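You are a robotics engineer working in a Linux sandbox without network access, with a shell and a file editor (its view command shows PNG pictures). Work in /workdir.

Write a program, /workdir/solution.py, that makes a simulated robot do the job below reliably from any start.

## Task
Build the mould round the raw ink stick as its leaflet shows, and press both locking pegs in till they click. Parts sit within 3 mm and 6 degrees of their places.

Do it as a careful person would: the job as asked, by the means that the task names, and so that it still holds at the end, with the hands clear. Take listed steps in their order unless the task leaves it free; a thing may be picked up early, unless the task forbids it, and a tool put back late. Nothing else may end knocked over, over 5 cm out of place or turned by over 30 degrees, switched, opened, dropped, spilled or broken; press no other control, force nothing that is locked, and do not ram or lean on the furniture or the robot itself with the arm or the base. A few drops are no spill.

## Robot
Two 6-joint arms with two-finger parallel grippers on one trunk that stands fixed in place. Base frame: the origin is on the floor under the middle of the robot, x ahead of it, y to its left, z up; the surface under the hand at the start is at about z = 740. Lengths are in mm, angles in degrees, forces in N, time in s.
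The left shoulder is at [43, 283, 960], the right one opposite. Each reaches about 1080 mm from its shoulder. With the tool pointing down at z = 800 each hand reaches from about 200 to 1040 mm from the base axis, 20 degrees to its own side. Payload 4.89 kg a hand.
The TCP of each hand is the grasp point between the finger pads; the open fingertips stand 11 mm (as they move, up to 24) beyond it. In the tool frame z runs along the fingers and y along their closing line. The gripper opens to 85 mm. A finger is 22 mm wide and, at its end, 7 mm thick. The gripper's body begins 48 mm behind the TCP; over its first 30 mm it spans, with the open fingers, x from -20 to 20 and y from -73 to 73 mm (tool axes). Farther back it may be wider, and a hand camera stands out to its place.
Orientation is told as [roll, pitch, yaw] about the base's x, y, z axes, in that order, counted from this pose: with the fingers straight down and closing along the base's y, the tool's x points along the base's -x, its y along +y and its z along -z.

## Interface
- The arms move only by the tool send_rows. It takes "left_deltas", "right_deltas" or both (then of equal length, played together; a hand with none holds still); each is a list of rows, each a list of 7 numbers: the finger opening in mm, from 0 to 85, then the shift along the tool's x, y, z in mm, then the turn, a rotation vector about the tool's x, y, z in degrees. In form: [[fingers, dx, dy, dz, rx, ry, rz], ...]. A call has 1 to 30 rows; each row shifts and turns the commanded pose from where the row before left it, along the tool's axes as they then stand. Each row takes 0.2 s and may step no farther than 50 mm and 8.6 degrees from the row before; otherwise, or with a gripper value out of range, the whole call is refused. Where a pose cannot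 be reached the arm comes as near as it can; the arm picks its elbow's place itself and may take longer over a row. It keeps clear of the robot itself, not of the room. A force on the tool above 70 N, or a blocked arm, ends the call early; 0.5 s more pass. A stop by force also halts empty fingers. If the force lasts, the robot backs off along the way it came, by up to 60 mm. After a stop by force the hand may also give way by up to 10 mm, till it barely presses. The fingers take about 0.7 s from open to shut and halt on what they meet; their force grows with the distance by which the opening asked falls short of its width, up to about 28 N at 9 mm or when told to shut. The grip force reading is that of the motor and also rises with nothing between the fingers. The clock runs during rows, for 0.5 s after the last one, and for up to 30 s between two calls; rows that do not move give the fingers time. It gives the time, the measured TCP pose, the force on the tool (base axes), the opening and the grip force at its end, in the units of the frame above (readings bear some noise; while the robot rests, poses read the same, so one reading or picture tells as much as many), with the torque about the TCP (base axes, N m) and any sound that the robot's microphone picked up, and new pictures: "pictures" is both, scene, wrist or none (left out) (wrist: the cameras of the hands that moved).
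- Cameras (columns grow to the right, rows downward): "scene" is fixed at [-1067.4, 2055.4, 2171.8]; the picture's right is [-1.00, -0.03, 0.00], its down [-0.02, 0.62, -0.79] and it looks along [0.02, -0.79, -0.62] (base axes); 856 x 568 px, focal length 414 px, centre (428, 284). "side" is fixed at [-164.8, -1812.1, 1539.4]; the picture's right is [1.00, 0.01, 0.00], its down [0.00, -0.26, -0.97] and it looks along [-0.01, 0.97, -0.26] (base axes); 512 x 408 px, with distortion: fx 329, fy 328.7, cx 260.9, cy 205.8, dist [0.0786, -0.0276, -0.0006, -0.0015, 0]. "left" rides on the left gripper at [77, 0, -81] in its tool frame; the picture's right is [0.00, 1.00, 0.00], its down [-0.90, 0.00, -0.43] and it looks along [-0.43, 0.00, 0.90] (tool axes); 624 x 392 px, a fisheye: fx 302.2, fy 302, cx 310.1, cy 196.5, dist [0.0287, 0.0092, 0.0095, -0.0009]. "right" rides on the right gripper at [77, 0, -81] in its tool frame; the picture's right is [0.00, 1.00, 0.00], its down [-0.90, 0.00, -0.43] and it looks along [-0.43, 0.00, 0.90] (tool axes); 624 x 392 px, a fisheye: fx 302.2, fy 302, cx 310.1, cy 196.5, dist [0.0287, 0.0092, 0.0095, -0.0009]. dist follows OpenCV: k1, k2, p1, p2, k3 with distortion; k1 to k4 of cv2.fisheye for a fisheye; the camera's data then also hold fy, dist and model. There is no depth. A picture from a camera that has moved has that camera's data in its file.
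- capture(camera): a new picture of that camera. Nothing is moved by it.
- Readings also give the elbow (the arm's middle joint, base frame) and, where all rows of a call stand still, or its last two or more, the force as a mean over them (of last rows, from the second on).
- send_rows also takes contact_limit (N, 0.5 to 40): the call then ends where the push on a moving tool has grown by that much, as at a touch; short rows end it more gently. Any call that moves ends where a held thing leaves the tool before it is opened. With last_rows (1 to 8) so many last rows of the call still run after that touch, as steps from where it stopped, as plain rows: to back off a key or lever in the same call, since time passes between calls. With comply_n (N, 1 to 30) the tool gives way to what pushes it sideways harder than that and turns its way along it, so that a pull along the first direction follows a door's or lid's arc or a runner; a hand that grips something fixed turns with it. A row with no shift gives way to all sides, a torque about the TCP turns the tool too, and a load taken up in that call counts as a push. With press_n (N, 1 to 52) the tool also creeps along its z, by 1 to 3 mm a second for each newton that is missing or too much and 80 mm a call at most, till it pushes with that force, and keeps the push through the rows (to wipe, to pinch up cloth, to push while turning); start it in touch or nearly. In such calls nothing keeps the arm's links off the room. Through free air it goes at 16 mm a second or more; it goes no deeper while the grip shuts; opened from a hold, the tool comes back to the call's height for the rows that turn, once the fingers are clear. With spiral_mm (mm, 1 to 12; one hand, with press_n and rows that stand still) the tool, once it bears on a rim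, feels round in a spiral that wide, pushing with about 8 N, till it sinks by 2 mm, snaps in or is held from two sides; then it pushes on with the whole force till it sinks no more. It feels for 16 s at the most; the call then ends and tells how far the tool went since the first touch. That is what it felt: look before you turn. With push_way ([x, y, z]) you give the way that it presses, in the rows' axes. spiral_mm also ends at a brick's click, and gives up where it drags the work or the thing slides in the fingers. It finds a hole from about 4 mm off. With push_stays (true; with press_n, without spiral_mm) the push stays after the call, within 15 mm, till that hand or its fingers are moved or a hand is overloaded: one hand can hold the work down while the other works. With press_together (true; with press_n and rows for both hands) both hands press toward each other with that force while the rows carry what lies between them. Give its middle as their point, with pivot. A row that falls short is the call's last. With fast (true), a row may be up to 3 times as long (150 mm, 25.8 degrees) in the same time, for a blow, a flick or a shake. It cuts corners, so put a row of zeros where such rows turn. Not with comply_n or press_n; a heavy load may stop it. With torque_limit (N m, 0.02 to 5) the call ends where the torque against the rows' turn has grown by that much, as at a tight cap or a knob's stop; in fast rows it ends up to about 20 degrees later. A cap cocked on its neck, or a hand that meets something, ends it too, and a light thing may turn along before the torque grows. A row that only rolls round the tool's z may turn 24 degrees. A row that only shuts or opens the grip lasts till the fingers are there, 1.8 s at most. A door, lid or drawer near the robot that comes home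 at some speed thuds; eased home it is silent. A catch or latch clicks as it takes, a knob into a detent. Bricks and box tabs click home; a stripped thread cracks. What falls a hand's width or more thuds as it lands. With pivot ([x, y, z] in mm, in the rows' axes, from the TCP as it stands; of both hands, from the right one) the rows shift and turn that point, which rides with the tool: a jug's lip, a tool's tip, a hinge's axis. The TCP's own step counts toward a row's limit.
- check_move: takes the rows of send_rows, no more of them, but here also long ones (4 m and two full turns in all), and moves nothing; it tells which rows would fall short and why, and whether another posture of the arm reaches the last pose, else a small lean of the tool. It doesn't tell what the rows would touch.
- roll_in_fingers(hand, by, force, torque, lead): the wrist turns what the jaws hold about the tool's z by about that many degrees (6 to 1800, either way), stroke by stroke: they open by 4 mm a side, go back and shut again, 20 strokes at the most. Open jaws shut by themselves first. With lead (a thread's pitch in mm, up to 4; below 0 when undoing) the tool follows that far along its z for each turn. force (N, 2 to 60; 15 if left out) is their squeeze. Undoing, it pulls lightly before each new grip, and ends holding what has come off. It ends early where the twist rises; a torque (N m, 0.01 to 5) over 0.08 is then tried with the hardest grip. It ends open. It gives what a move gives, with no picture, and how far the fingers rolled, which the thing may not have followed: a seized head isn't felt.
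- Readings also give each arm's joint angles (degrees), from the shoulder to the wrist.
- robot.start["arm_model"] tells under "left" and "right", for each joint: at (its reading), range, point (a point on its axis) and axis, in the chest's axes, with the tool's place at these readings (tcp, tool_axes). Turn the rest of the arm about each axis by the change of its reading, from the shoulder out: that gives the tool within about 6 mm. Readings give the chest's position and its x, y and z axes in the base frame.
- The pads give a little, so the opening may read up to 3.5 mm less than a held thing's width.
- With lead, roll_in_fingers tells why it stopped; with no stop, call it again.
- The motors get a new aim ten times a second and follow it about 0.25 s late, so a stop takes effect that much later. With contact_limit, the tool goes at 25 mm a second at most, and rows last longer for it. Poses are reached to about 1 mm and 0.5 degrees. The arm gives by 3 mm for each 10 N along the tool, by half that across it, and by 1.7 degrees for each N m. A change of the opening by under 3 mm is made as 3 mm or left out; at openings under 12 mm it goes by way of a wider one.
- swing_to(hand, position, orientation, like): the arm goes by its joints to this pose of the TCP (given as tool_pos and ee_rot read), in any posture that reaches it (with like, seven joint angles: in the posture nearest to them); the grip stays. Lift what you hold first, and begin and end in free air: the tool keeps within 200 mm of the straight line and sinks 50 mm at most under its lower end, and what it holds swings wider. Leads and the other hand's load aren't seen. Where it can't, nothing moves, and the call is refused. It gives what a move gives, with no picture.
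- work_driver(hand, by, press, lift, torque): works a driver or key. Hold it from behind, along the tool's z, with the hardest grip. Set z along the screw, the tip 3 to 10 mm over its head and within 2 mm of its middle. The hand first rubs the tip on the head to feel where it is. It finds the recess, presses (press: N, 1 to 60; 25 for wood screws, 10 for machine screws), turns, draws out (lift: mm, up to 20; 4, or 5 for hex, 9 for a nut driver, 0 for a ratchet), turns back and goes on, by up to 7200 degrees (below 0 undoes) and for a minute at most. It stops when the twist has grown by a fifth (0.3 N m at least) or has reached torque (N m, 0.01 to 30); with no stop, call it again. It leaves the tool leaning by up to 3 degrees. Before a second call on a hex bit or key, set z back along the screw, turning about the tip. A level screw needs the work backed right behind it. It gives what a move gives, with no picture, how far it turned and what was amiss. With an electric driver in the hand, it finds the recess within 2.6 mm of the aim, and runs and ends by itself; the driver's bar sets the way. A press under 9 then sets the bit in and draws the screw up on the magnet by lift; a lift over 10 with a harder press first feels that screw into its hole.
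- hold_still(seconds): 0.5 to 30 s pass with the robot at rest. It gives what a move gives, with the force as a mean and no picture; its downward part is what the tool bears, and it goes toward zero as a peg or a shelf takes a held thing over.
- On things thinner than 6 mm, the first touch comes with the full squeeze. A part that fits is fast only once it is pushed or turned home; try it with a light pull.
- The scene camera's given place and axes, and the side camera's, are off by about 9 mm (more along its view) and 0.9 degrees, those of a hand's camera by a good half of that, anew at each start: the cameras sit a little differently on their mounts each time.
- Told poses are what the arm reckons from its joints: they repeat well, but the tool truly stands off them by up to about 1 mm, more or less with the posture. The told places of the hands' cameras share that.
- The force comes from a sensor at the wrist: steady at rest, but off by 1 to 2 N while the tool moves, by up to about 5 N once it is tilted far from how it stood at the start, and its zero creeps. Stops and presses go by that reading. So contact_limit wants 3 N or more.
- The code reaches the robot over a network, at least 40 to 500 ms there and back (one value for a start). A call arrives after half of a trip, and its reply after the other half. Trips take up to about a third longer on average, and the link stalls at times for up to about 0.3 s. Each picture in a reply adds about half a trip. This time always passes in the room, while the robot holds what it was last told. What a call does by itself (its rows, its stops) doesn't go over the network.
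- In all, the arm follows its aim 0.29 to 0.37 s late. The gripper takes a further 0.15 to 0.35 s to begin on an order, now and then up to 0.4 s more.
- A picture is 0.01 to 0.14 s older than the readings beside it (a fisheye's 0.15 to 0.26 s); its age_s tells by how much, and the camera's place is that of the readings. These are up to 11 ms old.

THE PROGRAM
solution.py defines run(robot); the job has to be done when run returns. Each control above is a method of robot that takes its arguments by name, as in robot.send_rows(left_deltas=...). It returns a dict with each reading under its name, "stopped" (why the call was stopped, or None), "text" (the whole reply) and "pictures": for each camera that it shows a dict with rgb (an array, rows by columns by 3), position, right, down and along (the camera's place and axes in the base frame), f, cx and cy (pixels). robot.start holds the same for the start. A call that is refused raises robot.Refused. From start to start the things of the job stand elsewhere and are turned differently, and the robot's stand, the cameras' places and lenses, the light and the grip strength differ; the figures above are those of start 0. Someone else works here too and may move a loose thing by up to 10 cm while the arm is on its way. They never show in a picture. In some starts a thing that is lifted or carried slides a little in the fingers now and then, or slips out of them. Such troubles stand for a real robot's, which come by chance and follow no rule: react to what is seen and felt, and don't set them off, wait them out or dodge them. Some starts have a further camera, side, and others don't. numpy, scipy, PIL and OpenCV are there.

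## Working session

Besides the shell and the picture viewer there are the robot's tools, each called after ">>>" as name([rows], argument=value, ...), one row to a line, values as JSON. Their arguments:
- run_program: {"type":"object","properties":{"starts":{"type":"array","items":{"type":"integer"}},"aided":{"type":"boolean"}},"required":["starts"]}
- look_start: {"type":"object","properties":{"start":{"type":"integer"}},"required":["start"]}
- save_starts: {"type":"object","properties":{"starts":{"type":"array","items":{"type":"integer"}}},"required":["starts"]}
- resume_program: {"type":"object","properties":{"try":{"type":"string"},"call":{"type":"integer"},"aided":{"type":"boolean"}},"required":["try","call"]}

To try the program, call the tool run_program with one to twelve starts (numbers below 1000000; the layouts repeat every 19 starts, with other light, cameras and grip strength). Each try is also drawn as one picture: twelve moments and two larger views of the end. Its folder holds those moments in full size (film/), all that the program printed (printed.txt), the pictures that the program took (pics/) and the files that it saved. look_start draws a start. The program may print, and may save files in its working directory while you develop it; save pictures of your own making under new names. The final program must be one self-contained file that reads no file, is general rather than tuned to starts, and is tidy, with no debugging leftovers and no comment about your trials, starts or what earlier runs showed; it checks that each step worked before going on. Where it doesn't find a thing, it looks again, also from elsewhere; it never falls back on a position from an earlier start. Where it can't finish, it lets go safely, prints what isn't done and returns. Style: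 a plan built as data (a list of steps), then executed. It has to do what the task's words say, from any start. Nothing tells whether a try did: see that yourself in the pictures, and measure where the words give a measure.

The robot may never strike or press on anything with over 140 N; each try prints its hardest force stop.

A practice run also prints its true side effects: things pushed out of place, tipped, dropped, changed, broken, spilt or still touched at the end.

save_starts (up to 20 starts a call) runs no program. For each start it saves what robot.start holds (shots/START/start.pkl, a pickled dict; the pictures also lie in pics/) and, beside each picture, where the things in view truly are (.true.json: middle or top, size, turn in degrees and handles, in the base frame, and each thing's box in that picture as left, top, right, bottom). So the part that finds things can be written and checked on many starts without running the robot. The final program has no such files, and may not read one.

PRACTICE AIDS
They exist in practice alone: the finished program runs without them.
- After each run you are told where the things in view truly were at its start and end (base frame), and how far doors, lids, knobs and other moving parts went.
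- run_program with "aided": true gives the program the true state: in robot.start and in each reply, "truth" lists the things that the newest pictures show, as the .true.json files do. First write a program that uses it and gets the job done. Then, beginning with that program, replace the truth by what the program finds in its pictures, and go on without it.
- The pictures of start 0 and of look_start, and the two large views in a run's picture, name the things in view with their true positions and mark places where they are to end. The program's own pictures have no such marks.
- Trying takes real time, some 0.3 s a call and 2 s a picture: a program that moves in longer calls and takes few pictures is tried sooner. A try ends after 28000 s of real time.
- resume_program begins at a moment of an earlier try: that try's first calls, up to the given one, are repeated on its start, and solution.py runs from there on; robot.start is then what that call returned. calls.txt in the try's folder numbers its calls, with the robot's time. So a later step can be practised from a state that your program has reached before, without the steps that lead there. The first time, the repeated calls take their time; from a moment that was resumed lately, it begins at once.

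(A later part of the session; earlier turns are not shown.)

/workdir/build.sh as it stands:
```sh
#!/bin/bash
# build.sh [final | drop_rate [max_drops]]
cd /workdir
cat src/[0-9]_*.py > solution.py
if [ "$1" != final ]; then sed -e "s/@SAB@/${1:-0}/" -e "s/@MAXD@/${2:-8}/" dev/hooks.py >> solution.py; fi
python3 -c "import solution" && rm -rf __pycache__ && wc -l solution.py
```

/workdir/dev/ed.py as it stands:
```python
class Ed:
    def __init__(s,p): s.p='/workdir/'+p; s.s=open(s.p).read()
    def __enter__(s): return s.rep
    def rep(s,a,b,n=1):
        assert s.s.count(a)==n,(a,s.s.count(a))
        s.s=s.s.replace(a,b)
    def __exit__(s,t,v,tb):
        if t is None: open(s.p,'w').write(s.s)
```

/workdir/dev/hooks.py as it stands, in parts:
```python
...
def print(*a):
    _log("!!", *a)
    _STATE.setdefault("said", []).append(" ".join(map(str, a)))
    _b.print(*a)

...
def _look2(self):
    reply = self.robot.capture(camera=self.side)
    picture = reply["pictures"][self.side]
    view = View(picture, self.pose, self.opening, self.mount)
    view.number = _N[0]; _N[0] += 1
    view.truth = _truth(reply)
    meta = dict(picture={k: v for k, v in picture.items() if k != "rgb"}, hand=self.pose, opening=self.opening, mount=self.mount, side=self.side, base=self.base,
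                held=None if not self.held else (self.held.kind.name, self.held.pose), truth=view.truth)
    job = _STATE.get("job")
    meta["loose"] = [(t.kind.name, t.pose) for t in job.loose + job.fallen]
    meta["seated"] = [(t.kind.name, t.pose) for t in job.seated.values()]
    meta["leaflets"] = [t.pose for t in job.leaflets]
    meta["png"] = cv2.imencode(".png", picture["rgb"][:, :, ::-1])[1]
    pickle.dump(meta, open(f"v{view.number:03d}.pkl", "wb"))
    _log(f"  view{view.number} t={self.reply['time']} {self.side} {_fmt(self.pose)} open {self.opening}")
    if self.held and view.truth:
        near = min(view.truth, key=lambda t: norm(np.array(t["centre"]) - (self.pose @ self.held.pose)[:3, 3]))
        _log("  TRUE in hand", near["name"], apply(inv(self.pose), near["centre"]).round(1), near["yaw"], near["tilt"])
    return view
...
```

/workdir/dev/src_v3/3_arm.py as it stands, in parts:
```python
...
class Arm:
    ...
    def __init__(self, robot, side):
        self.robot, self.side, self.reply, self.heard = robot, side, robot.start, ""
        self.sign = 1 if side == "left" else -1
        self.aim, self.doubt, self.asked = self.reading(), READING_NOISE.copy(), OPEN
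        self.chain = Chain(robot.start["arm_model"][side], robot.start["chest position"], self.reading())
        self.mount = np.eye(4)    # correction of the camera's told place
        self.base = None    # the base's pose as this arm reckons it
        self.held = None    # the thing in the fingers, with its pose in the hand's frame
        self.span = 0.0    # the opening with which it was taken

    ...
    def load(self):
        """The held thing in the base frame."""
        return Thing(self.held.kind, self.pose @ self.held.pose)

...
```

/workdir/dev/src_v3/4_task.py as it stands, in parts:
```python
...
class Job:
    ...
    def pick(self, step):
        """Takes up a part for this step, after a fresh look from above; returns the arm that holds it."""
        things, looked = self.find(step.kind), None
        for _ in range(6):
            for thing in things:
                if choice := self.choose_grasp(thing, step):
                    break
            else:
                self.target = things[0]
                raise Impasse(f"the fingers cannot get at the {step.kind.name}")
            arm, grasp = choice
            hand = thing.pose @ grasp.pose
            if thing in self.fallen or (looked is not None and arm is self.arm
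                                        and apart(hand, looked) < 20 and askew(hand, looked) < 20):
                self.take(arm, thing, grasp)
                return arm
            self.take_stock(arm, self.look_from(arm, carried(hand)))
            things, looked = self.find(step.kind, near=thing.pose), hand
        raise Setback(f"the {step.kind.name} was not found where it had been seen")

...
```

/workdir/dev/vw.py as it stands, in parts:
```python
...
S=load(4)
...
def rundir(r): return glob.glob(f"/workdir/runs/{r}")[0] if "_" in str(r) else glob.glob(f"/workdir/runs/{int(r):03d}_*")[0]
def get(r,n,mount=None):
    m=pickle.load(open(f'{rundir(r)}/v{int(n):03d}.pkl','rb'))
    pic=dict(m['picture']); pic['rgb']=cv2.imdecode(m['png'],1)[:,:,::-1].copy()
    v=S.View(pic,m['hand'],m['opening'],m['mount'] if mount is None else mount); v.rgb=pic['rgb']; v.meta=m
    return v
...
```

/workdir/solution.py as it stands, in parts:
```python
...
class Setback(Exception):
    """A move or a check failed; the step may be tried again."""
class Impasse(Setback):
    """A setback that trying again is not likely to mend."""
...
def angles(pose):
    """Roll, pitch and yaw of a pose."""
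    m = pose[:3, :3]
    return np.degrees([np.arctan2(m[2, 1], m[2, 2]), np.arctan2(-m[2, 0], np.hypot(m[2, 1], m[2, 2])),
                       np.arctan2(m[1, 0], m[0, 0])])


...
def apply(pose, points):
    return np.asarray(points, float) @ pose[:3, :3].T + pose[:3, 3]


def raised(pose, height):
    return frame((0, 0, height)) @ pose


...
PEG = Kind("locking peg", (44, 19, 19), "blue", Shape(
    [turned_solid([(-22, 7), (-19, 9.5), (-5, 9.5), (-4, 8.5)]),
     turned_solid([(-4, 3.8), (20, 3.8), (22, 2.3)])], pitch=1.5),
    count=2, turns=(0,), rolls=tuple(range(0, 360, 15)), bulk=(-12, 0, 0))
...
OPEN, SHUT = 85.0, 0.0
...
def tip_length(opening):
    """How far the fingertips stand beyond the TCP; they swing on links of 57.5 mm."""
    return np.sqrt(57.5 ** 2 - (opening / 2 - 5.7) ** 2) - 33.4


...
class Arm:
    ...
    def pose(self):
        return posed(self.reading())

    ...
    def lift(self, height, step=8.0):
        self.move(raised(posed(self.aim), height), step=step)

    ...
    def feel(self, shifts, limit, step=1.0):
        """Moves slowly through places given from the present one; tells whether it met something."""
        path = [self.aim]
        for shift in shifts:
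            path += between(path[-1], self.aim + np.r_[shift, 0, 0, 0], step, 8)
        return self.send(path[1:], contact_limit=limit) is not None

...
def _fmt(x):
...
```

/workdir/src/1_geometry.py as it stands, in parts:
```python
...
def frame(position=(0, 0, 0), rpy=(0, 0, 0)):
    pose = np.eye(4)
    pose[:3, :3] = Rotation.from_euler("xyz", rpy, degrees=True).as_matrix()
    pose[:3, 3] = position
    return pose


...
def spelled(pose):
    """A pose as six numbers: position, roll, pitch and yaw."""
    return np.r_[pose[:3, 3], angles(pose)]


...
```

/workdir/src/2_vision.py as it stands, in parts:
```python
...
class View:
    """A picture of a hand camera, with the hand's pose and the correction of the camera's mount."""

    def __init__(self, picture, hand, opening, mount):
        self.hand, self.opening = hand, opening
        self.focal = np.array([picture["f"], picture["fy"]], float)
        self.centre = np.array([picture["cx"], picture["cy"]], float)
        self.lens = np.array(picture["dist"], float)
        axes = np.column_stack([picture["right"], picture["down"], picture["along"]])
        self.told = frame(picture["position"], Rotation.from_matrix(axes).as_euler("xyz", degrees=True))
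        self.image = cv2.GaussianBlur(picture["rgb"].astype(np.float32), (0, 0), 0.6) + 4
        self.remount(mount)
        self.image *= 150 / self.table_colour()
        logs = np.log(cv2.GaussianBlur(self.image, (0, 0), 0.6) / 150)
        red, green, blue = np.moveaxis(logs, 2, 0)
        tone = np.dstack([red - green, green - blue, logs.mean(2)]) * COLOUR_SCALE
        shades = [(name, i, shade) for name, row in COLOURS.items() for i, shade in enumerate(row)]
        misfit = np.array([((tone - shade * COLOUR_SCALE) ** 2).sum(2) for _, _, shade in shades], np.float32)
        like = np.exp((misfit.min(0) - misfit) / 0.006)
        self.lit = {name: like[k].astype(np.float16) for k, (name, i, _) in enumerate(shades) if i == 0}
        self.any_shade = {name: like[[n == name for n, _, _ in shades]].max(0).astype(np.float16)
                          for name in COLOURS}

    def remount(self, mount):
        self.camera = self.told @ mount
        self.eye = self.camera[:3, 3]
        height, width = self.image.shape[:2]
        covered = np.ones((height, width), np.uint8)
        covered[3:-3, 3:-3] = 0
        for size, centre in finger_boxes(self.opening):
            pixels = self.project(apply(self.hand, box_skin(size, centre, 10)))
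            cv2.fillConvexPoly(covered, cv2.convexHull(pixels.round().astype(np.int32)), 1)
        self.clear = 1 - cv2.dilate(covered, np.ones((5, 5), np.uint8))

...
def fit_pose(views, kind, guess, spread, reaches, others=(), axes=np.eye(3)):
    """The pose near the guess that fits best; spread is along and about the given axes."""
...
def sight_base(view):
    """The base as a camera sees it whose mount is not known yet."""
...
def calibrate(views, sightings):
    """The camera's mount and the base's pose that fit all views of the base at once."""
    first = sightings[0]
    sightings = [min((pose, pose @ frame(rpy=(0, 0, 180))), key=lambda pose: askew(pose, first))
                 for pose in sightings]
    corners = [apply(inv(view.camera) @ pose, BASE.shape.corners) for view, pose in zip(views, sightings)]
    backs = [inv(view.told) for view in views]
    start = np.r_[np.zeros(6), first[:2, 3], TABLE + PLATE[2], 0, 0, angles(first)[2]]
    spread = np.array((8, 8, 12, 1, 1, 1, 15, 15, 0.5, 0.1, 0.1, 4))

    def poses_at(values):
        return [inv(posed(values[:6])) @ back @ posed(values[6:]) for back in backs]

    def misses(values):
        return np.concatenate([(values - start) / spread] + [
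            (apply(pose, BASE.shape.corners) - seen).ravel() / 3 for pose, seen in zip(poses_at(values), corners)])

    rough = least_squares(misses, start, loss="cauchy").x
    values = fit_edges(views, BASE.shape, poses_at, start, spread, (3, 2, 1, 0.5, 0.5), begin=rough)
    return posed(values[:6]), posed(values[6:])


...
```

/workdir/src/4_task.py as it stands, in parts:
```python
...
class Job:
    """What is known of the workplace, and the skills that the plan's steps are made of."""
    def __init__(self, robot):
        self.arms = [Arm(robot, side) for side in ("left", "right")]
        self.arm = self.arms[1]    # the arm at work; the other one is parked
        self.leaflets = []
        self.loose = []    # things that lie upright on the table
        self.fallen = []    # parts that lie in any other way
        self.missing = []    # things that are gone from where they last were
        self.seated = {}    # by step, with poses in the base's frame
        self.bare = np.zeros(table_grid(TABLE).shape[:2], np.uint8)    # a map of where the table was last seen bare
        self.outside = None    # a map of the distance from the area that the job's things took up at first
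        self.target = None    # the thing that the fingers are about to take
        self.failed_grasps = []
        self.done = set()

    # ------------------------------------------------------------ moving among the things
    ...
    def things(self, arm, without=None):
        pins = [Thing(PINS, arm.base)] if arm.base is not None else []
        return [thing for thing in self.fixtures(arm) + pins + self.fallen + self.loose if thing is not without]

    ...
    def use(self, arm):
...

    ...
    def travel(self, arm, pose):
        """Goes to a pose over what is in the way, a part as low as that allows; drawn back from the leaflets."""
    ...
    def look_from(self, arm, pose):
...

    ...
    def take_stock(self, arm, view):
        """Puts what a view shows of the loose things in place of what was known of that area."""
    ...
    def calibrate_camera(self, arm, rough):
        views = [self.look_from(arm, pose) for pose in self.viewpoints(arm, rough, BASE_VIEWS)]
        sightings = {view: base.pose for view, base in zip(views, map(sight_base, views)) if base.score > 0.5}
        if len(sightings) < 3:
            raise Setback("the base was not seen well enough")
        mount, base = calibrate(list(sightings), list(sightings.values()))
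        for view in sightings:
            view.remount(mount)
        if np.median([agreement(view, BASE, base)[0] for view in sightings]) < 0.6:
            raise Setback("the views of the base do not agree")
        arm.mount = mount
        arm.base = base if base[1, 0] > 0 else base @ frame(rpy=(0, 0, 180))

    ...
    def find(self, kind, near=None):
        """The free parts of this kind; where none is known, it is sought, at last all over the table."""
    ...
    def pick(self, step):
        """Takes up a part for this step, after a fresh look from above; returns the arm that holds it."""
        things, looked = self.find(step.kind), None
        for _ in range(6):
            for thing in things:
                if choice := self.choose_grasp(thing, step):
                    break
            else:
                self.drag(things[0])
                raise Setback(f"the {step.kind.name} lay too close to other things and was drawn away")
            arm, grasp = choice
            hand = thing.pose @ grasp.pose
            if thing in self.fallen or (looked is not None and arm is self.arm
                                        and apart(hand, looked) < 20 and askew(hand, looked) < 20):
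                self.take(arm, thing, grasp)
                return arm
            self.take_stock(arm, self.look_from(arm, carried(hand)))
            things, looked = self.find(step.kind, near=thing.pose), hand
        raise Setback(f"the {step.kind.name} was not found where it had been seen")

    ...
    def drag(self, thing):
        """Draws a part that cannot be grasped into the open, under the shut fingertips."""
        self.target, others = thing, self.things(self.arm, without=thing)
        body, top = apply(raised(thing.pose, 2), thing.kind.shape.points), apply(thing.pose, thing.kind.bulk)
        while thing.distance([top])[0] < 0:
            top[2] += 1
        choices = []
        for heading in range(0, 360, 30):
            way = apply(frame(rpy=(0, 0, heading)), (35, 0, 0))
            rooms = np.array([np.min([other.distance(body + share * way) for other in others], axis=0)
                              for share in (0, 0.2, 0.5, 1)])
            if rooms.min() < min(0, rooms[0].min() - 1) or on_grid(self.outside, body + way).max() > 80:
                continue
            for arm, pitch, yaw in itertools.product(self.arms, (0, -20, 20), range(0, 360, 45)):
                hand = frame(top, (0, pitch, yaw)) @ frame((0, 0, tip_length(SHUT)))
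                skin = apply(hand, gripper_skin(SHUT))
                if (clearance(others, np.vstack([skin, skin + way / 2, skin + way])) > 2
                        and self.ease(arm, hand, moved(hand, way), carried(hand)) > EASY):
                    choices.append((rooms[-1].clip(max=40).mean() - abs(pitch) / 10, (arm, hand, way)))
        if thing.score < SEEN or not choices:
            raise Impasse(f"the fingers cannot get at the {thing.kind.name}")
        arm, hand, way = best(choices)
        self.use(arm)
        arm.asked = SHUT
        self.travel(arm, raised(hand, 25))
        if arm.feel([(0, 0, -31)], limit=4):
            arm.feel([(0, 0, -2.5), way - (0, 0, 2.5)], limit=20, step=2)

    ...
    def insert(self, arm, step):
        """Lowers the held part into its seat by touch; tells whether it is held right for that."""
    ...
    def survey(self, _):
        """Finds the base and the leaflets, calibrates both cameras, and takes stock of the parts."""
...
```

```bash
cd /workdir && python3 - <<'E'
import sys; sys.path.insert(0,'dev')
from ed import Ed
with Ed('src/2_vision.py') as rep:
    rep('''    """A picture of a hand camera, with the hand's pose and the correction of the camera's mount."""''',
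        '''    """A picture of a hand camera, with the hand's pose and the camera's pose on the hand, its mount."""''')
    rep('''        axes = np.column_stack([picture["right"], picture["down"], picture["along"]])
        self.told = frame(picture["position"], Rotation.from_matrix(axes).as_euler("xyz", degrees=True))
''','')
    rep("self.camera = self.told @ mount","self.camera = self.hand @ mount")
    rep('''    """The camera's mount and the base's pose that fit all views of the base at once."""''',
        '''    """The correction of the camera's mount and the base's pose that fit all views of the base at once."""''')
    rep("backs = [inv(view.told) for view in views]\n    start","backs = [inv(view.camera) for view in views]\n    start")
with Ed('src/3_arm.py') as rep:
    rep('''        self.mount = np.eye(4)    # correction of the camera's told place
''','''        camera = robot.start["pictures"][side]
        axes = Rotation.from_matrix(np.column_stack([camera["right"], camera["down"], camera["along"]]))
        self.mount = inv(self.pose) @ frame(camera["position"], axes.as_euler("xyz", degrees=True))
''')
with Ed('src/4_task.py') as rep:
    rep('''        mount, base = calibrate(list(sightings), list(sightings.values()))
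        for view in sightings:
            view.remount(mount)
''','''        correction, base = calibrate(list(sightings), list(sightings.values()))
        for view in sightings:
            view.remount(arm.mount @ correction)
''')
    rep("        arm.mount = mount\n","        arm.mount = arm.mount @ correction\n")
with Ed('dev/hooks.py') as rep:
    rep("mount=self.mount, side","mount=self.mount, absolute=True, side")
with Ed('dev/vw.py') as rep:
    rep("    v=S.View(pic,","""    if not m.get('absolute'):
        told=np.eye(4); told[:3,:3]=S.Rotation.from_matrix(np.column_stack([pic['right'],pic['down'],pic['along']])).as_matrix(); told[:3,3]=pic['position']
        m['mount']=np.linalg.inv(m['hand'])@told@m['mount']
    v=S.View(pic,""")
E
cat > /tmp/t.py <<'E'
import sys; sys.path.insert(0,'/workdir/dev')
from vw import *
np.set_printoptions(suppress=True,linewidth=200)
inv=np.linalg.inv
for run in ('015_start118','012_start100','015_start115','013_start106','016_start36'):
    vs=[get(run,n) for n in range(4,11)]
    start=pickle.load(open(f'{rundir(run)}/v020.pkl','rb'))
    for mode in ('old','new'):
        if mode=='new':
            m0=vs[0].meta['mount']
            for v in vs: v.remount(m0)
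        mounts=[inv(v.hand)@v.camera for v in vs]
        s=[S.sight_base(v) for v in vs]
        c,b=S.calibrate(vs,[t.pose for t in s])
        res=[]
        for v,m in zip(vs,mounts):
            v.remount(m@c); res.append((S.fit_pose([v],S.BASE,b,(1,1,.2,.05,.05,.3),(1.5,.8,.5))-b)[:2,3]); v.remount(m)
        print(run,mode,S.spelled(b).round(2),(mounts[0]@c)[:3,3].round(2),'res',np.array(res).std(0).round(2))
E
python3 /tmp/t.py
```

```text
015_start118 old [746.6   49.44 760.09  -0.03  -0.03  89.75] [-76.91   0.79  76.92] res [0.1  0.06]
015_start118 new [747.65  49.76 760.03  -0.03   0.04  90.06] [-76.2    0.13  76.53] res [0.07 0.1 ]
012_start100 old [746.    -0.4  760.27  -0.01   0.05  89.91] [-83.37   3.82  93.23] res [0.07 0.1 ]
012_start100 new [747.37  -0.63 759.4    0.02  -0.03  89.87] [-81.6    3.35  92.39] res [0.1  0.08]
015_start115 old [698.48 -99.26 760.41  -0.09  -0.08  90.06] [-71.41   4.74  73.8 ] res [0.06 0.08]
015_start115 new [697.07 -99.48 760.05  -0.05   0.01  90.04] [-72.41   4.47  73.72] res [0.06 0.09]
013_start106 old [696.29 -50.57 760.9   -0.02  -0.05  90.03] [-77.82  -1.89  78.93] res [0.08 0.07]
013_start106 new [697.04 -49.73 760.19  -0.07   0.02  90.02] [-77.36  -0.66  78.24] res [0.08 0.11]
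016_start36 old [796.37 -48.5  760.06  -0.02  -0.01  90.16] [-73.73   0.11  80.99] res [0.09 0.2 ]
016_start36 new [797.36 -48.94 759.38  -0.05  -0.01  90.28] [-72.96  -0.54  80.11] res [0.05 0.16]
```

```bash
cd /workdir && python3 - <<'E'
import sys; sys.path.insert(0,'dev')
from ed import Ed
with Ed('src/4_task.py') as rep:
    rep('''                self.drag(things[0])
                raise Setback(f"the {step.kind.name} lay too close to other things and was drawn away")
''','''                self.target = things[0]
                if any(map(self.target.is_at, self.hemmed_in)):
                    self.drag(self.target)
                self.hemmed_in.append(self.target)
                raise Setback(f"the fingers cannot get round the {step.kind.name}")
''')
    rep('''        self.failed_grasps = []
''','''        self.failed_grasps = []
        self.hemmed_in = []    # parts for which no grasp was found
''')
    rep("        self.target, others = thing, self.things(self.arm, without=thing)\n        body","        others = self.things(self.arm, without=thing)\n        body")
    rep('''raise Impasse(f"the fingers cannot get at the {thing.kind.name}")''','''raise Impasse(f"the {thing.kind.name} cannot be drawn into the open")''')
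E
cat > dev/exp_drag2.py <<'E'

def run(robot):
    job = Job(robot); job.survey(None)
    arm = job.arms[1]; job.use(arm)
    peg = max(job.find(PEG), key=lambda t: t.pose[1, 3])
    for heading, yaw, depth in ((0, 0, 2.5), (180, 90, 2.5), (90, 0, 2.5), (-90, 90, 2.5), (90, 90, 1), (-90, 0, 1), (0, 90, 1), (180, 0, 1), (45, 0, 2.5)):
        job.take_stock(arm, job.look_from(arm, frame((peg.pose[0, 3] + 20, peg.pose[1, 3], 900))))
        old, peg = peg, job.find(PEG, near=peg.pose)[0]
        print("   went", _fmt(inv(old.pose) @ peg.pose))
        a = angles(peg.pose)[2]
        hand = frame(apply(peg.pose, PEG.bulk) + (0, 0, 9.5 + tip_length(0)), (0, 0, (a + yaw + 90) % 180 - 90))
        way = apply(frame(rpy=(0, 0, a + heading)), (25, 0, 0))
        arm.asked = SHUT
        job.travel(arm, raised(hand, 25))
        arm.feel([(0, 0, -31)], limit=4)
        arm.feel([(0, 0, -depth)], limit=20, step=2)
        f = arm.reply["right_wrist_force"]
        arm.feel([way / 3], limit=20, step=2)
        g = arm.reply["right_wrist_force"]
        arm.feel([way * 2 / 3], limit=20, step=2)
        print("heading", heading, "yaw", yaw, "depth", depth, f, g, arm.reply["right_wrist_force"])
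        arm.lift(40)
    job.take_stock(arm, job.look_from(arm, frame((peg.pose[0, 3] + 20, peg.pose[1, 3], 900))))
    print("   went", _fmt(inv(peg.pose) @ job.find(PEG, near=peg.pose)[0].pose))
E
./build.sh 0 && cat dev/exp_drag2.py >> solution.py
```

```text
1783 solution.py
```

>>> run_program(starts=[4])

```text
start 4: the program crashed; ended at 157 s after 43 calls; force stops 0; side effects: none; picture: runs/017_start4/film.png
truly, at the start (base frame, mm): carved die middle [799.0, 251.0, 746.0], turned 121.0 degrees; end block middle [719.0, 329.0, 754.0], turned -174.0 degrees; side cheek middle [791.0, -134.0, 754.0], turned 110.0 degrees; end block middle [647.0, 263.0, 754.0], turned -117.0 degrees; side cheek middle [772.0, -235.0, 754.0], turned -177.0 degrees; raw ink stick middle [676.0, 399.0, 746.0], turned 122.0 degrees; red pressing block middle [724.0, 226.0, 749.0], turned -65.0 degrees; mould yoke middle [587.0, 129.0, 746.0], turned 44.0 degrees; blue locking peg middle [561.0, -6.0, 749.0], turned -139.0 degrees; blue locking peg middle [827.0, 41.0, 749.0], turned -169.0 degrees; brass brush cap middle [670.0, 535.0, 761.0], turned -90.0 degrees; peg holder middle [617.0, -148.0, 756.0], turned -90.0 degrees; cork stopper middle [747.0, 537.0, 751.0], turned -90.0 degrees; pocket brush middle [589.0, 585.0, 752.0], turned 0.0 degrees; white mixing dish middle [670.0, 612.0, 749.0], turned -90.0 degrees; brush rest middle [590.0, 600.0, 746.0], turned -90.0 degrees
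truly, at the end (base frame, mm): carved die middle [799.0, 251.0, 746.0], turned 121.0 degrees; end block middle [719.0, 329.0, 754.0], turned -174.0 degrees; side cheek middle [791.0, -134.0, 754.0], turned 110.0 degrees; end block middle [647.0, 263.0, 754.0], turned -117.0 degrees; side cheek middle [772.0, -235.0, 754.0], turned -177.0 degrees; raw ink stick middle [676.0, 399.0, 746.0], turned 122.0 degrees; red pressing block middle [724.0, 226.0, 749.0], turned -65.0 degrees; mould yoke middle [587.0, 129.0, 746.0], turned 44.0 degrees; blue locking peg middle [561.0, -6.0, 749.0], turned -139.0 degrees; blue locking peg middle [827.0, 41.0, 749.0], turned -169.0 degrees; mould leaflet middle [953.0, 50.0, 873.0], turned -90.0 degrees; peg holder middle [617.0, -148.0, 756.0], turned -90.0 degrees; pocket brush middle [589.0, 585.0, 752.0], turned 0.0 degrees; brush rest middle [590.0, 600.0, 746.0], turned -90.0 degrees; white mixing dish middle [670.0, 612.0, 749.0], turned -90.0 degrees; cork stopper middle [747.0, 537.0, 751.0], turned -90.0 degrees
Traceback (most recent call last):
  File "solution.py", line 1790, in run
    job.take_stock(arm, job.look_from(arm, frame((peg.pose[0, 3] + 20, peg.pose[1, 3], 900))))
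                        ~~~~~~~~~~~~~^^^^^^^^^^^^^^^^^^^^^^^^^^^^^^^^^^^^^^^^^^^^^^^^^^^^^^^^
  File "solution.py", line 1151, in look_from
    self.travel(arm, pose)
    ~~~~~~~~~~~^^^^^^^^^^^
  File "solution.py", line 1144, in travel
    arm.follow([*up, *route, route[-1], *between(route[-1], goal, 15, 8)], step=pace + 1)
    ~~~~~~~~~~^^^^^^^^^^^^^^^^^^^^^^^^^^^^^^^^^^^^^^^^^^^^^^^^^^^^^^^^^^^^^^^^^^^^^^^^^^^
  File "solution.py", line 1725, in _follow2
    return _follow(self, waypoints, step)
  File "solution.py", line 954, in follow
    raise Setback(f"the {self.side} arm fell short")
<run_path>.Setback: the right arm fell short
```

```bash
cd /workdir && cat build.sh && wc -l src/*.py && cat src/1_geometry.py
```

```text
#!/bin/bash
# build.sh [final | drop_rate [max_drops]]
cd /workdir
cat src/[0-9]_*.py > solution.py
if [ "$1" != final ]; then sed -e "s/@SAB@/${1:-0}/" -e "s/@MAXD@/${2:-8}/" dev/hooks.py >> solution.py; fi
python3 -c "import solution" && rm -rf __pycache__ && wc -l solution.py
  349 src/1_geometry.py
  470 src/2_vision.py
  170 src/3_arm.py
  644 src/4_task.py
 1633 total
"""Builds the ink stick mould in the order of its leaflet and locks it with the two pegs.

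Each hand camera is first calibrated on the mould's base. Every part is then found by its colour,
measured by fitting its edges, measured again in the fingers, and lowered into its seat by touch.
Lengths are in mm, angles in degrees. A pose is a 4 x 4 matrix. A hand's frame has its origin at
the TCP, z from the fingers to the wrist, y along the closing line and the camera towards -x.
"""
import itertools
from contextlib import suppress
from dataclasses import dataclass
from functools import lru_cache

import cv2
import numpy as np
from numpy.linalg import inv, norm
from scipy.ndimage import maximum_filter1d
from scipy.optimize import least_squares
from scipy.spatial import ConvexHull
from scipy.spatial.transform import Rotation

TABLE = 740.0


class Setback(Exception):
    """A move or a check failed; the step may be tried again."""


class Impasse(Setback):
    """A setback that trying again is not likely to mend."""


def best(choices):
    """Of (merit, choice) pairs, the choice with the most merit; None if there is none."""
    return max(choices, key=lambda pair: pair[0], default=(0, None))[1]


# ---------------------------------------------------------------- geometry

def frame(position=(0, 0, 0), rpy=(0, 0, 0)):
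    pose = np.eye(4)
    pose[:3, :3] = Rotation.from_euler("xyz", rpy, degrees=True).as_matrix()
    pose[:3, 3] = position
    return pose


def angles(pose):
    """Roll, pitch and yaw of a pose."""
    m = pose[:3, :3]
    return np.degrees([np.arctan2(m[2, 1], m[2, 2]), np.arctan2(-m[2, 0], np.hypot(m[2, 1], m[2, 2])),
                       np.arctan2(m[1, 0], m[0, 0])])


def spelled(pose):
    """A pose as six numbers: position, roll, pitch and yaw."""
    return np.r_[pose[:3, 3], angles(pose)]


def posed(numbers):
    return frame(numbers[:3], numbers[3:])


def turn_of(pose):
    return Rotation.from_matrix(pose[:3, :3]).as_rotvec(degrees=True)


def apply(pose, points):
    return np.asarray(points, float) @ pose[:3, :3].T + pose[:3, 3]


def raised(pose, height):
    return frame((0, 0, height)) @ pose


def apart(a, b):
    return norm(a[:3, 3] - b[:3, 3])


def moved(pose, shift):
    return frame(shift) @ pose


def askew(a, b):
    return norm(turn_of(a @ inv(b)))


def tilt(pose):
    return np.degrees(np.arccos(np.clip(pose[2, 2], -1, 1)))


def box(size, centre=(0, 0, 0)):
    return np.array(list(itertools.product((-0.5, 0.5), repeat=3))) * size + centre


def rounded_box(size, radius):
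    arc = [(np.cos(a), np.sin(a), 0) for a in np.radians((0, 30, 60))]
    ways = [np.roll(way, axis) for way in arc for axis in range(3)]
    return np.vstack([box(np.array(size) - 2 * radius * (1 - way)) for way in ways])


def turned_solid(profile):
    """Corners of a body of revolution about x, from its (x, radius) pairs."""
    around = np.radians(np.arange(0, 360, 15))
    return np.array([(x, r * np.cos(a), r * np.sin(a)) for x, r in profile for a in around])


def box_skin(size, centre, pitch):
    """Points that cover the faces of a box."""
    axes = [np.linspace(-0.5, 0.5, max(2, int(np.ceil(s / pitch)) + 1)) for s in size]
    grid = np.stack(np.meshgrid(*axes), -1).reshape(-1, 3)
    return grid[np.abs(grid).max(1) > 0.499] * size + centre


class Shape:
    """Convex solids and flat circles, with points along their edges to be sought in pictures."""

    def __init__(self, solids, circles=(), pitch=2.5):
        self.corners = np.vstack(solids)
        self.radius = norm(self.corners, axis=1).max()
        self.planes, rows = [], []
        for corners in solids:
            hull = ConvexHull(corners)
            self.planes.append(np.unique(hull.equations.round(5), axis=0))
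            normals = hull.equations[:, :3]
            for face, neighbours in enumerate(hull.neighbors):
                for opposite, other in enumerate(neighbours):
                    if other > face and normals[face] @ normals[other] < 0.9999:
                        a, b = corners[np.delete(hull.simplices[face], opposite)]
                        count = max(1, round(norm(b - a) / pitch))
                        rows += [np.r_[a + (b - a) * (i + 0.5) / count, (b - a) / norm(b - a),
                                       normals[face], normals[other]] for i in range(count)]
        for x, y, z, radius in circles:
            up = np.sign(z) or 1.0
            for a in np.linspace(0, 2 * np.pi, 16, endpoint=False):
                c, s = np.cos(a), np.sin(a)
                rows.append([x + radius * c, y + radius * s, z, -s, c, 0, 0, 0, up, 0, 0, up])
        self.points, self.tangents, self.normals_a, self.normals_b = np.split(np.array(rows), 4, axis=1)
        agree = (self.normals_a * self.normals_b).sum(1)
        self.sharp = (agree < 0.3) | (agree > 0.9999)

    def distance(self, points):
        """How far points lie outside the shape at least (all in the shape's frame)."""
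        return np.min([(points @ planes[:, :3].T + planes[:, 3]).max(1) for planes in self.planes], axis=0)

    def hides(self, points, eye):
        """Which points the shape hides from the eye (all in the shape's frame)."""
        way = eye - points
        way /= norm(way, axis=1, keepdims=True)
        hidden = np.zeros(len(points), bool)
        for planes in self.planes:
            slope = way @ planes[:, :3].T + 1e-9
            crossing = -(points @ planes[:, :3].T + planes[:, 3]) / slope
            enter = np.where(slope < 0, crossing, 0).max(1).clip(0)
            leave = np.where(slope > 0, crossing, np.inf).min(1)
            hidden |= leave > enter + 1.5
        return hidden

    def outline(self, eye):
        """Indices of the edge points that show as edges from the eye (in the shape's frame)."""
        way = eye - self.points
        way /= norm(way, axis=1, keepdims=True)
        a, b = (way * self.normals_a).sum(1), (way * self.normals_b).sum(1)
        front, back = np.maximum(a, b), np.minimum(a, b)
        index = np.nonzero(np.where(self.sharp, front > 0.15, (front > 0) & (back <= 0)))[0]
        return index[~self.hides(self.points[index], eye)]


# ---------------------------------------------------------------- the things

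@dataclass(eq=False)
class Kind:
    """A sort of thing. Its frame lies in its middle, with x along it and z up."""
    name: str
    size: tuple
    colour: str
    shape: Shape
    count: int = 1
    bite: float = 9.0    # how far the fingertips reach down its sides
    turns: tuple = (0, 180)    # turns about z that leave it the same
    rolls: tuple = (0, 180)    # turns about x that leave it the same
    bulk: tuple = (0, 0, 0)    # the middle of its thickest part

    @property
    def symmetries(self):
        return [frame(rpy=(roll, 0, turn)) for roll in self.rolls for turn in self.turns]

    def half_height(self, attitude):
        return np.abs(attitude[2, :3]) @ self.size / 2


def drilled(name, size, colour, holes, radius, **more):
    circles = [(x, 0, side * size[2] / 2, radius) for x in holes for side in (-1, 1)]
    return Kind(name, size, colour, Shape([box(size)], circles), **more)


SIDES = (-1, 1)
POST_AT, POST_TOP, LIP_TOP, PLATE = 83.0, 43.0, 50.0, (223.4, 89.3, 20.0)

# The base's frame lies in the middle of the plate's upper face.
BASE = Kind("base", PLATE, "copper", Shape(
    [box(PLATE, (0, 0, -10))]
    + [box((25.7, 37.3, POST_TOP), (s * POST_AT, 0, POST_TOP / 2)) for s in SIDES]
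    + [box((25.7, 4.85, 7), (s * POST_AT, t * 16.25, 46.4)) for s in SIDES for t in SIDES],
    [(s * POST_AT, 0, POST_TOP, 4.2) for s in SIDES]
    + [(s * 102, t * 33.95, 1.0, 3.8) for s in SIDES for t in SIDES], pitch=3.5))
DIE = Kind("carved die", (80, 24, 12), "yellow", Shape([box((79.8, 23.9, 12))]), rolls=(0,))
END = drilled("end block", (24, 24, 28), "brown", (0,), 3.35, count=2, turns=(0, 90, 180, 270))
CHEEK = drilled("side cheek", (130, 16, 28), "pale", (-45, 45), 3.25, count=2, bite=12.0)
INK = Kind("ink stick", (77, 22, 12), "black", Shape([rounded_box((76.8, 21.6, 12), 2.3)]), bite=6.5)
RED = Kind("pressing block", (80, 24, 18), "red", Shape([rounded_box((79.9, 23.8, 18), 1.5)]), bite=11.0)
YOKE = drilled("yoke", (192, 26, 12), "white", (-POST_AT, POST_AT), 4.5)
HOLDER = drilled("peg holder", (100, 44, 32), "pale", (-26, 26), 4.4)
PEG = Kind("locking peg", (44, 19, 19), "blue", Shape(
    [turned_solid([(-22, 7), (-19, 9.5), (-5, 9.5), (-4, 8.5)]),
     turned_solid([(-4, 3.8), (20, 3.8), (22, 2.3)])], pitch=1.5),
    count=2, turns=(0,), rolls=tuple(range(0, 360, 15)), bulk=(-12, 0, 0))
# Things that are only kept clear of. The leaflet's frame lies in the middle of its foot.
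PINS = Kind("pins", PLATE, "yellow", Shape(
    [box((5, 5, 16.4), (s * u, v, 8.2)) for s in SIDES for u, v in ((52.8, 0), (45, 20.7), (45, -20.7))]))
LEAFLET = Kind("leaflet", (420, 12, 0), "white", Shape(
    [np.array([(s * 216, y, z) for s in SIDES for y, z in ((10, 0), (-190, 275), (-290, 0))])], pitch=50), count=3)
LOOSE_KINDS = (HOLDER, DIE, END, CHEEK, INK, RED, YOKE, PEG)
# The ways in which a thing can rest: upright, upside down, on its sides and on its ends.
ATTITUDES = [frame(rpy=rpy) for rpy in ((0, 0, 0), (180, 0, 0), (90, 0, 0), (-90, 0, 0), (0, 90, 0), (0, -90, 0))]


@dataclass(eq=False)
class Thing:
    kind: Kind
    pose: np.ndarray
    score: float = 1.0

    def distance(self, points):
        return self.kind.shape.distance(apply(inv(self.pose), points))

    @property
    def top(self):
        return apply(self.pose, self.kind.shape.corners)[:, 2].max()

    def is_at(self, other):
        return self.kind is other.kind and apart(self.pose, other.pose) < 8

    def gap(self, other):
        """The room between two things; below 0 if they run into each other."""
        return min(a.distance(apply(b.pose, np.vstack([b.kind.shape.points, b.kind.shape.points / 2]))).min()
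                   for a, b in ((self, other), (other, self)))


def clearance(things, points, enough=40.0, floor=TABLE):
    """The least distance from the points to the table and the things, up to what is enough."""
    room = min(enough, points[:, 2].min() - floor)
    for thing in things:
        near = norm(points - thing.pose[:3, 3], axis=1) < thing.kind.shape.radius + enough
        if near.any():
            room = min(room, thing.distance(points[near]).min())
    return room


# ---------------------------------------------------------------- the gripper

OPEN, SHUT = 85.0, 0.0
STEEPEST = 70.0    # how far the hand may lean


def leaning_cost(hand):
    return (tilt(hand) / 25) ** 3


def tip_length(opening):
    """How far the fingertips stand beyond the TCP; they swing on links of 57.5 mm."""
    return np.sqrt(57.5 ** 2 - (opening / 2 - 5.7) ** 2) - 33.4


def finger_boxes(opening):
    """(size, centre) of boxes round the pads, knuckles and links, in the hand's frame."""
    half, tip = opening / 2, -tip_length(opening)
    spans = [(22, half, half + 7.5, tip, tip + 38), (24, half + 4, half + 15, tip + 17, tip + 45),
             (30, half + 1, half + 31, tip + 40, tip + 58),
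             (40, min(half, 8), max(half + 31, 60), tip + 52, 55)]
    return [((width, outer - inner, top - foot), (0, side * (inner + outer) / 2, (foot + top) / 2))
            for width, inner, outer, foot, top in spans for side in SIDES]


@lru_cache(maxsize=64)
def gripper_skin(opening):
    """Points that cover the fingers, the gripper's body and the camera, in the hand's frame."""
    body = [((42, 140, 30), (0, 0, 63)), ((78, 130, 30), (0, 0, 93)), ((84, 84, 100), (0, 0, 158)),
            ((64, 70, 56), (-74, 0, 92))]
    return np.vstack([box_skin(size, centre, 5) for size, centre in finger_boxes(opening)]
                     + [box_skin(size, centre, 12) for size, centre in body])


@dataclass(eq=False)
class Grasp:
    pose: np.ndarray    # of the hand, in the thing's frame
    width: float
    cost: float
    moves: float    # how often a part taken like this has to be laid down before it can go to its seat
    rests: tuple = ()    # the attitudes in which it can be laid down


def side_grasps(kind, size, core, middle=(0, 0, 0)):
    """Grasps across a part's size, straight and slanting, with what they cost in firmness.

    The pads have to lie on the core, a box round middle.
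    """
    pad = box_skin((20, 0, 36), (0, 0, 19), 2)
    ways = [side * axis for axis in np.eye(3) for side in SIDES]
    for y, z in itertools.permutations(ways, 2):
        width = np.abs(y) @ size
        if y @ z or width > OPEN - 5:
            continue
        face = np.eye(4)
        face[:3, :3], face[:3, 3] = np.column_stack([np.cross(y, z), y, z]), middle * (y == 0)
        length, _, height = np.abs(face[:3, :3].T) @ core
        seats = kind is not PEG and any(askew(turn, face) < 1 for turn in kind.symmetries)
        shifts = {side * s for s in (0, 4, 7, 12, *range(16, 97, 8)) if s <= max(7, length / 2 - 4) for side in SIDES}
        for shift, bite, slant in itertools.product(shifts, {4.5, 6.5, 9, 12, kind.bite}, (0, -25, 25, -45, 45)):
            tips = frame((shift, 0, height / 2 - bite), (0, slant, 0))
            area = 4.0 * (np.abs(apply(tips, pad)[:, ::2]) <= (length / 2, height / 2)).all(1).sum()
            if area >= min(85, 0.9 * length * height):
                direct = seats and slant == 0 and bite <= kind.bite and abs(shift) <= max(4, min(length / 2 - 12, 56))
                cost = 3 * (kind.bite - bite) + abs(shift) / 4 if direct else max(0, 300 - area) / 12 + abs(shift) / 12
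                yield Grasp(face @ tips @ frame((0, 0, tip_length(width))), width, cost + 10 * (width > 70),
                            0 if direct else np.inf)


@lru_cache(maxsize=None)
def grasps(kind):
    """All ways to take a part, and for each attitude how often it has to be laid down on the way to its seat."""
    if kind is PEG:
        head = frame((-12.5, 0, 0), (0, 45, 180)) @ frame((-3.5, 0, tip_length(19) - 3.5))
        found = [*(Grasp(attitude @ head, 19, 0, 0) for attitude in ATTITUDES[:4]),
                 *side_grasps(kind, kind.size, (14, 5, 5), kind.bulk),
                 *side_grasps(kind, (OPEN, 7.6, 7.6), (12, 5, 5), (12, 0, 0))]
    else:
        found = list(side_grasps(kind, kind.size, kind.size))
    attitudes = range(4 if kind is PEG else 6)
    for grasp in found:
        skin = apply(grasp.pose, gripper_skin(grasp.width))
        grasp.rests = [k for k in attitudes if tilt(ATTITUDES[k] @ grasp.pose) < STEEPEST
                       and (skin @ ATTITUDES[k][2, :3]).min() > 1.5 - kind.half_height(ATTITUDES[k])]
    for _ in range(3):
        to_go = {k: min((grasp.moves for grasp in found if k in grasp.rests), default=np.inf) for k in attitudes}
        for grasp in found:
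            grasp.moves = min([grasp.moves] + [1 + to_go[k] for k in grasp.rests])
    for grasp in found:
        grasp.cost += min((leaning_cost(ATTITUDES[k] @ grasp.pose) for k in grasp.rests if to_go[k] < grasp.moves),
                          default=0)
    return found, to_go
```

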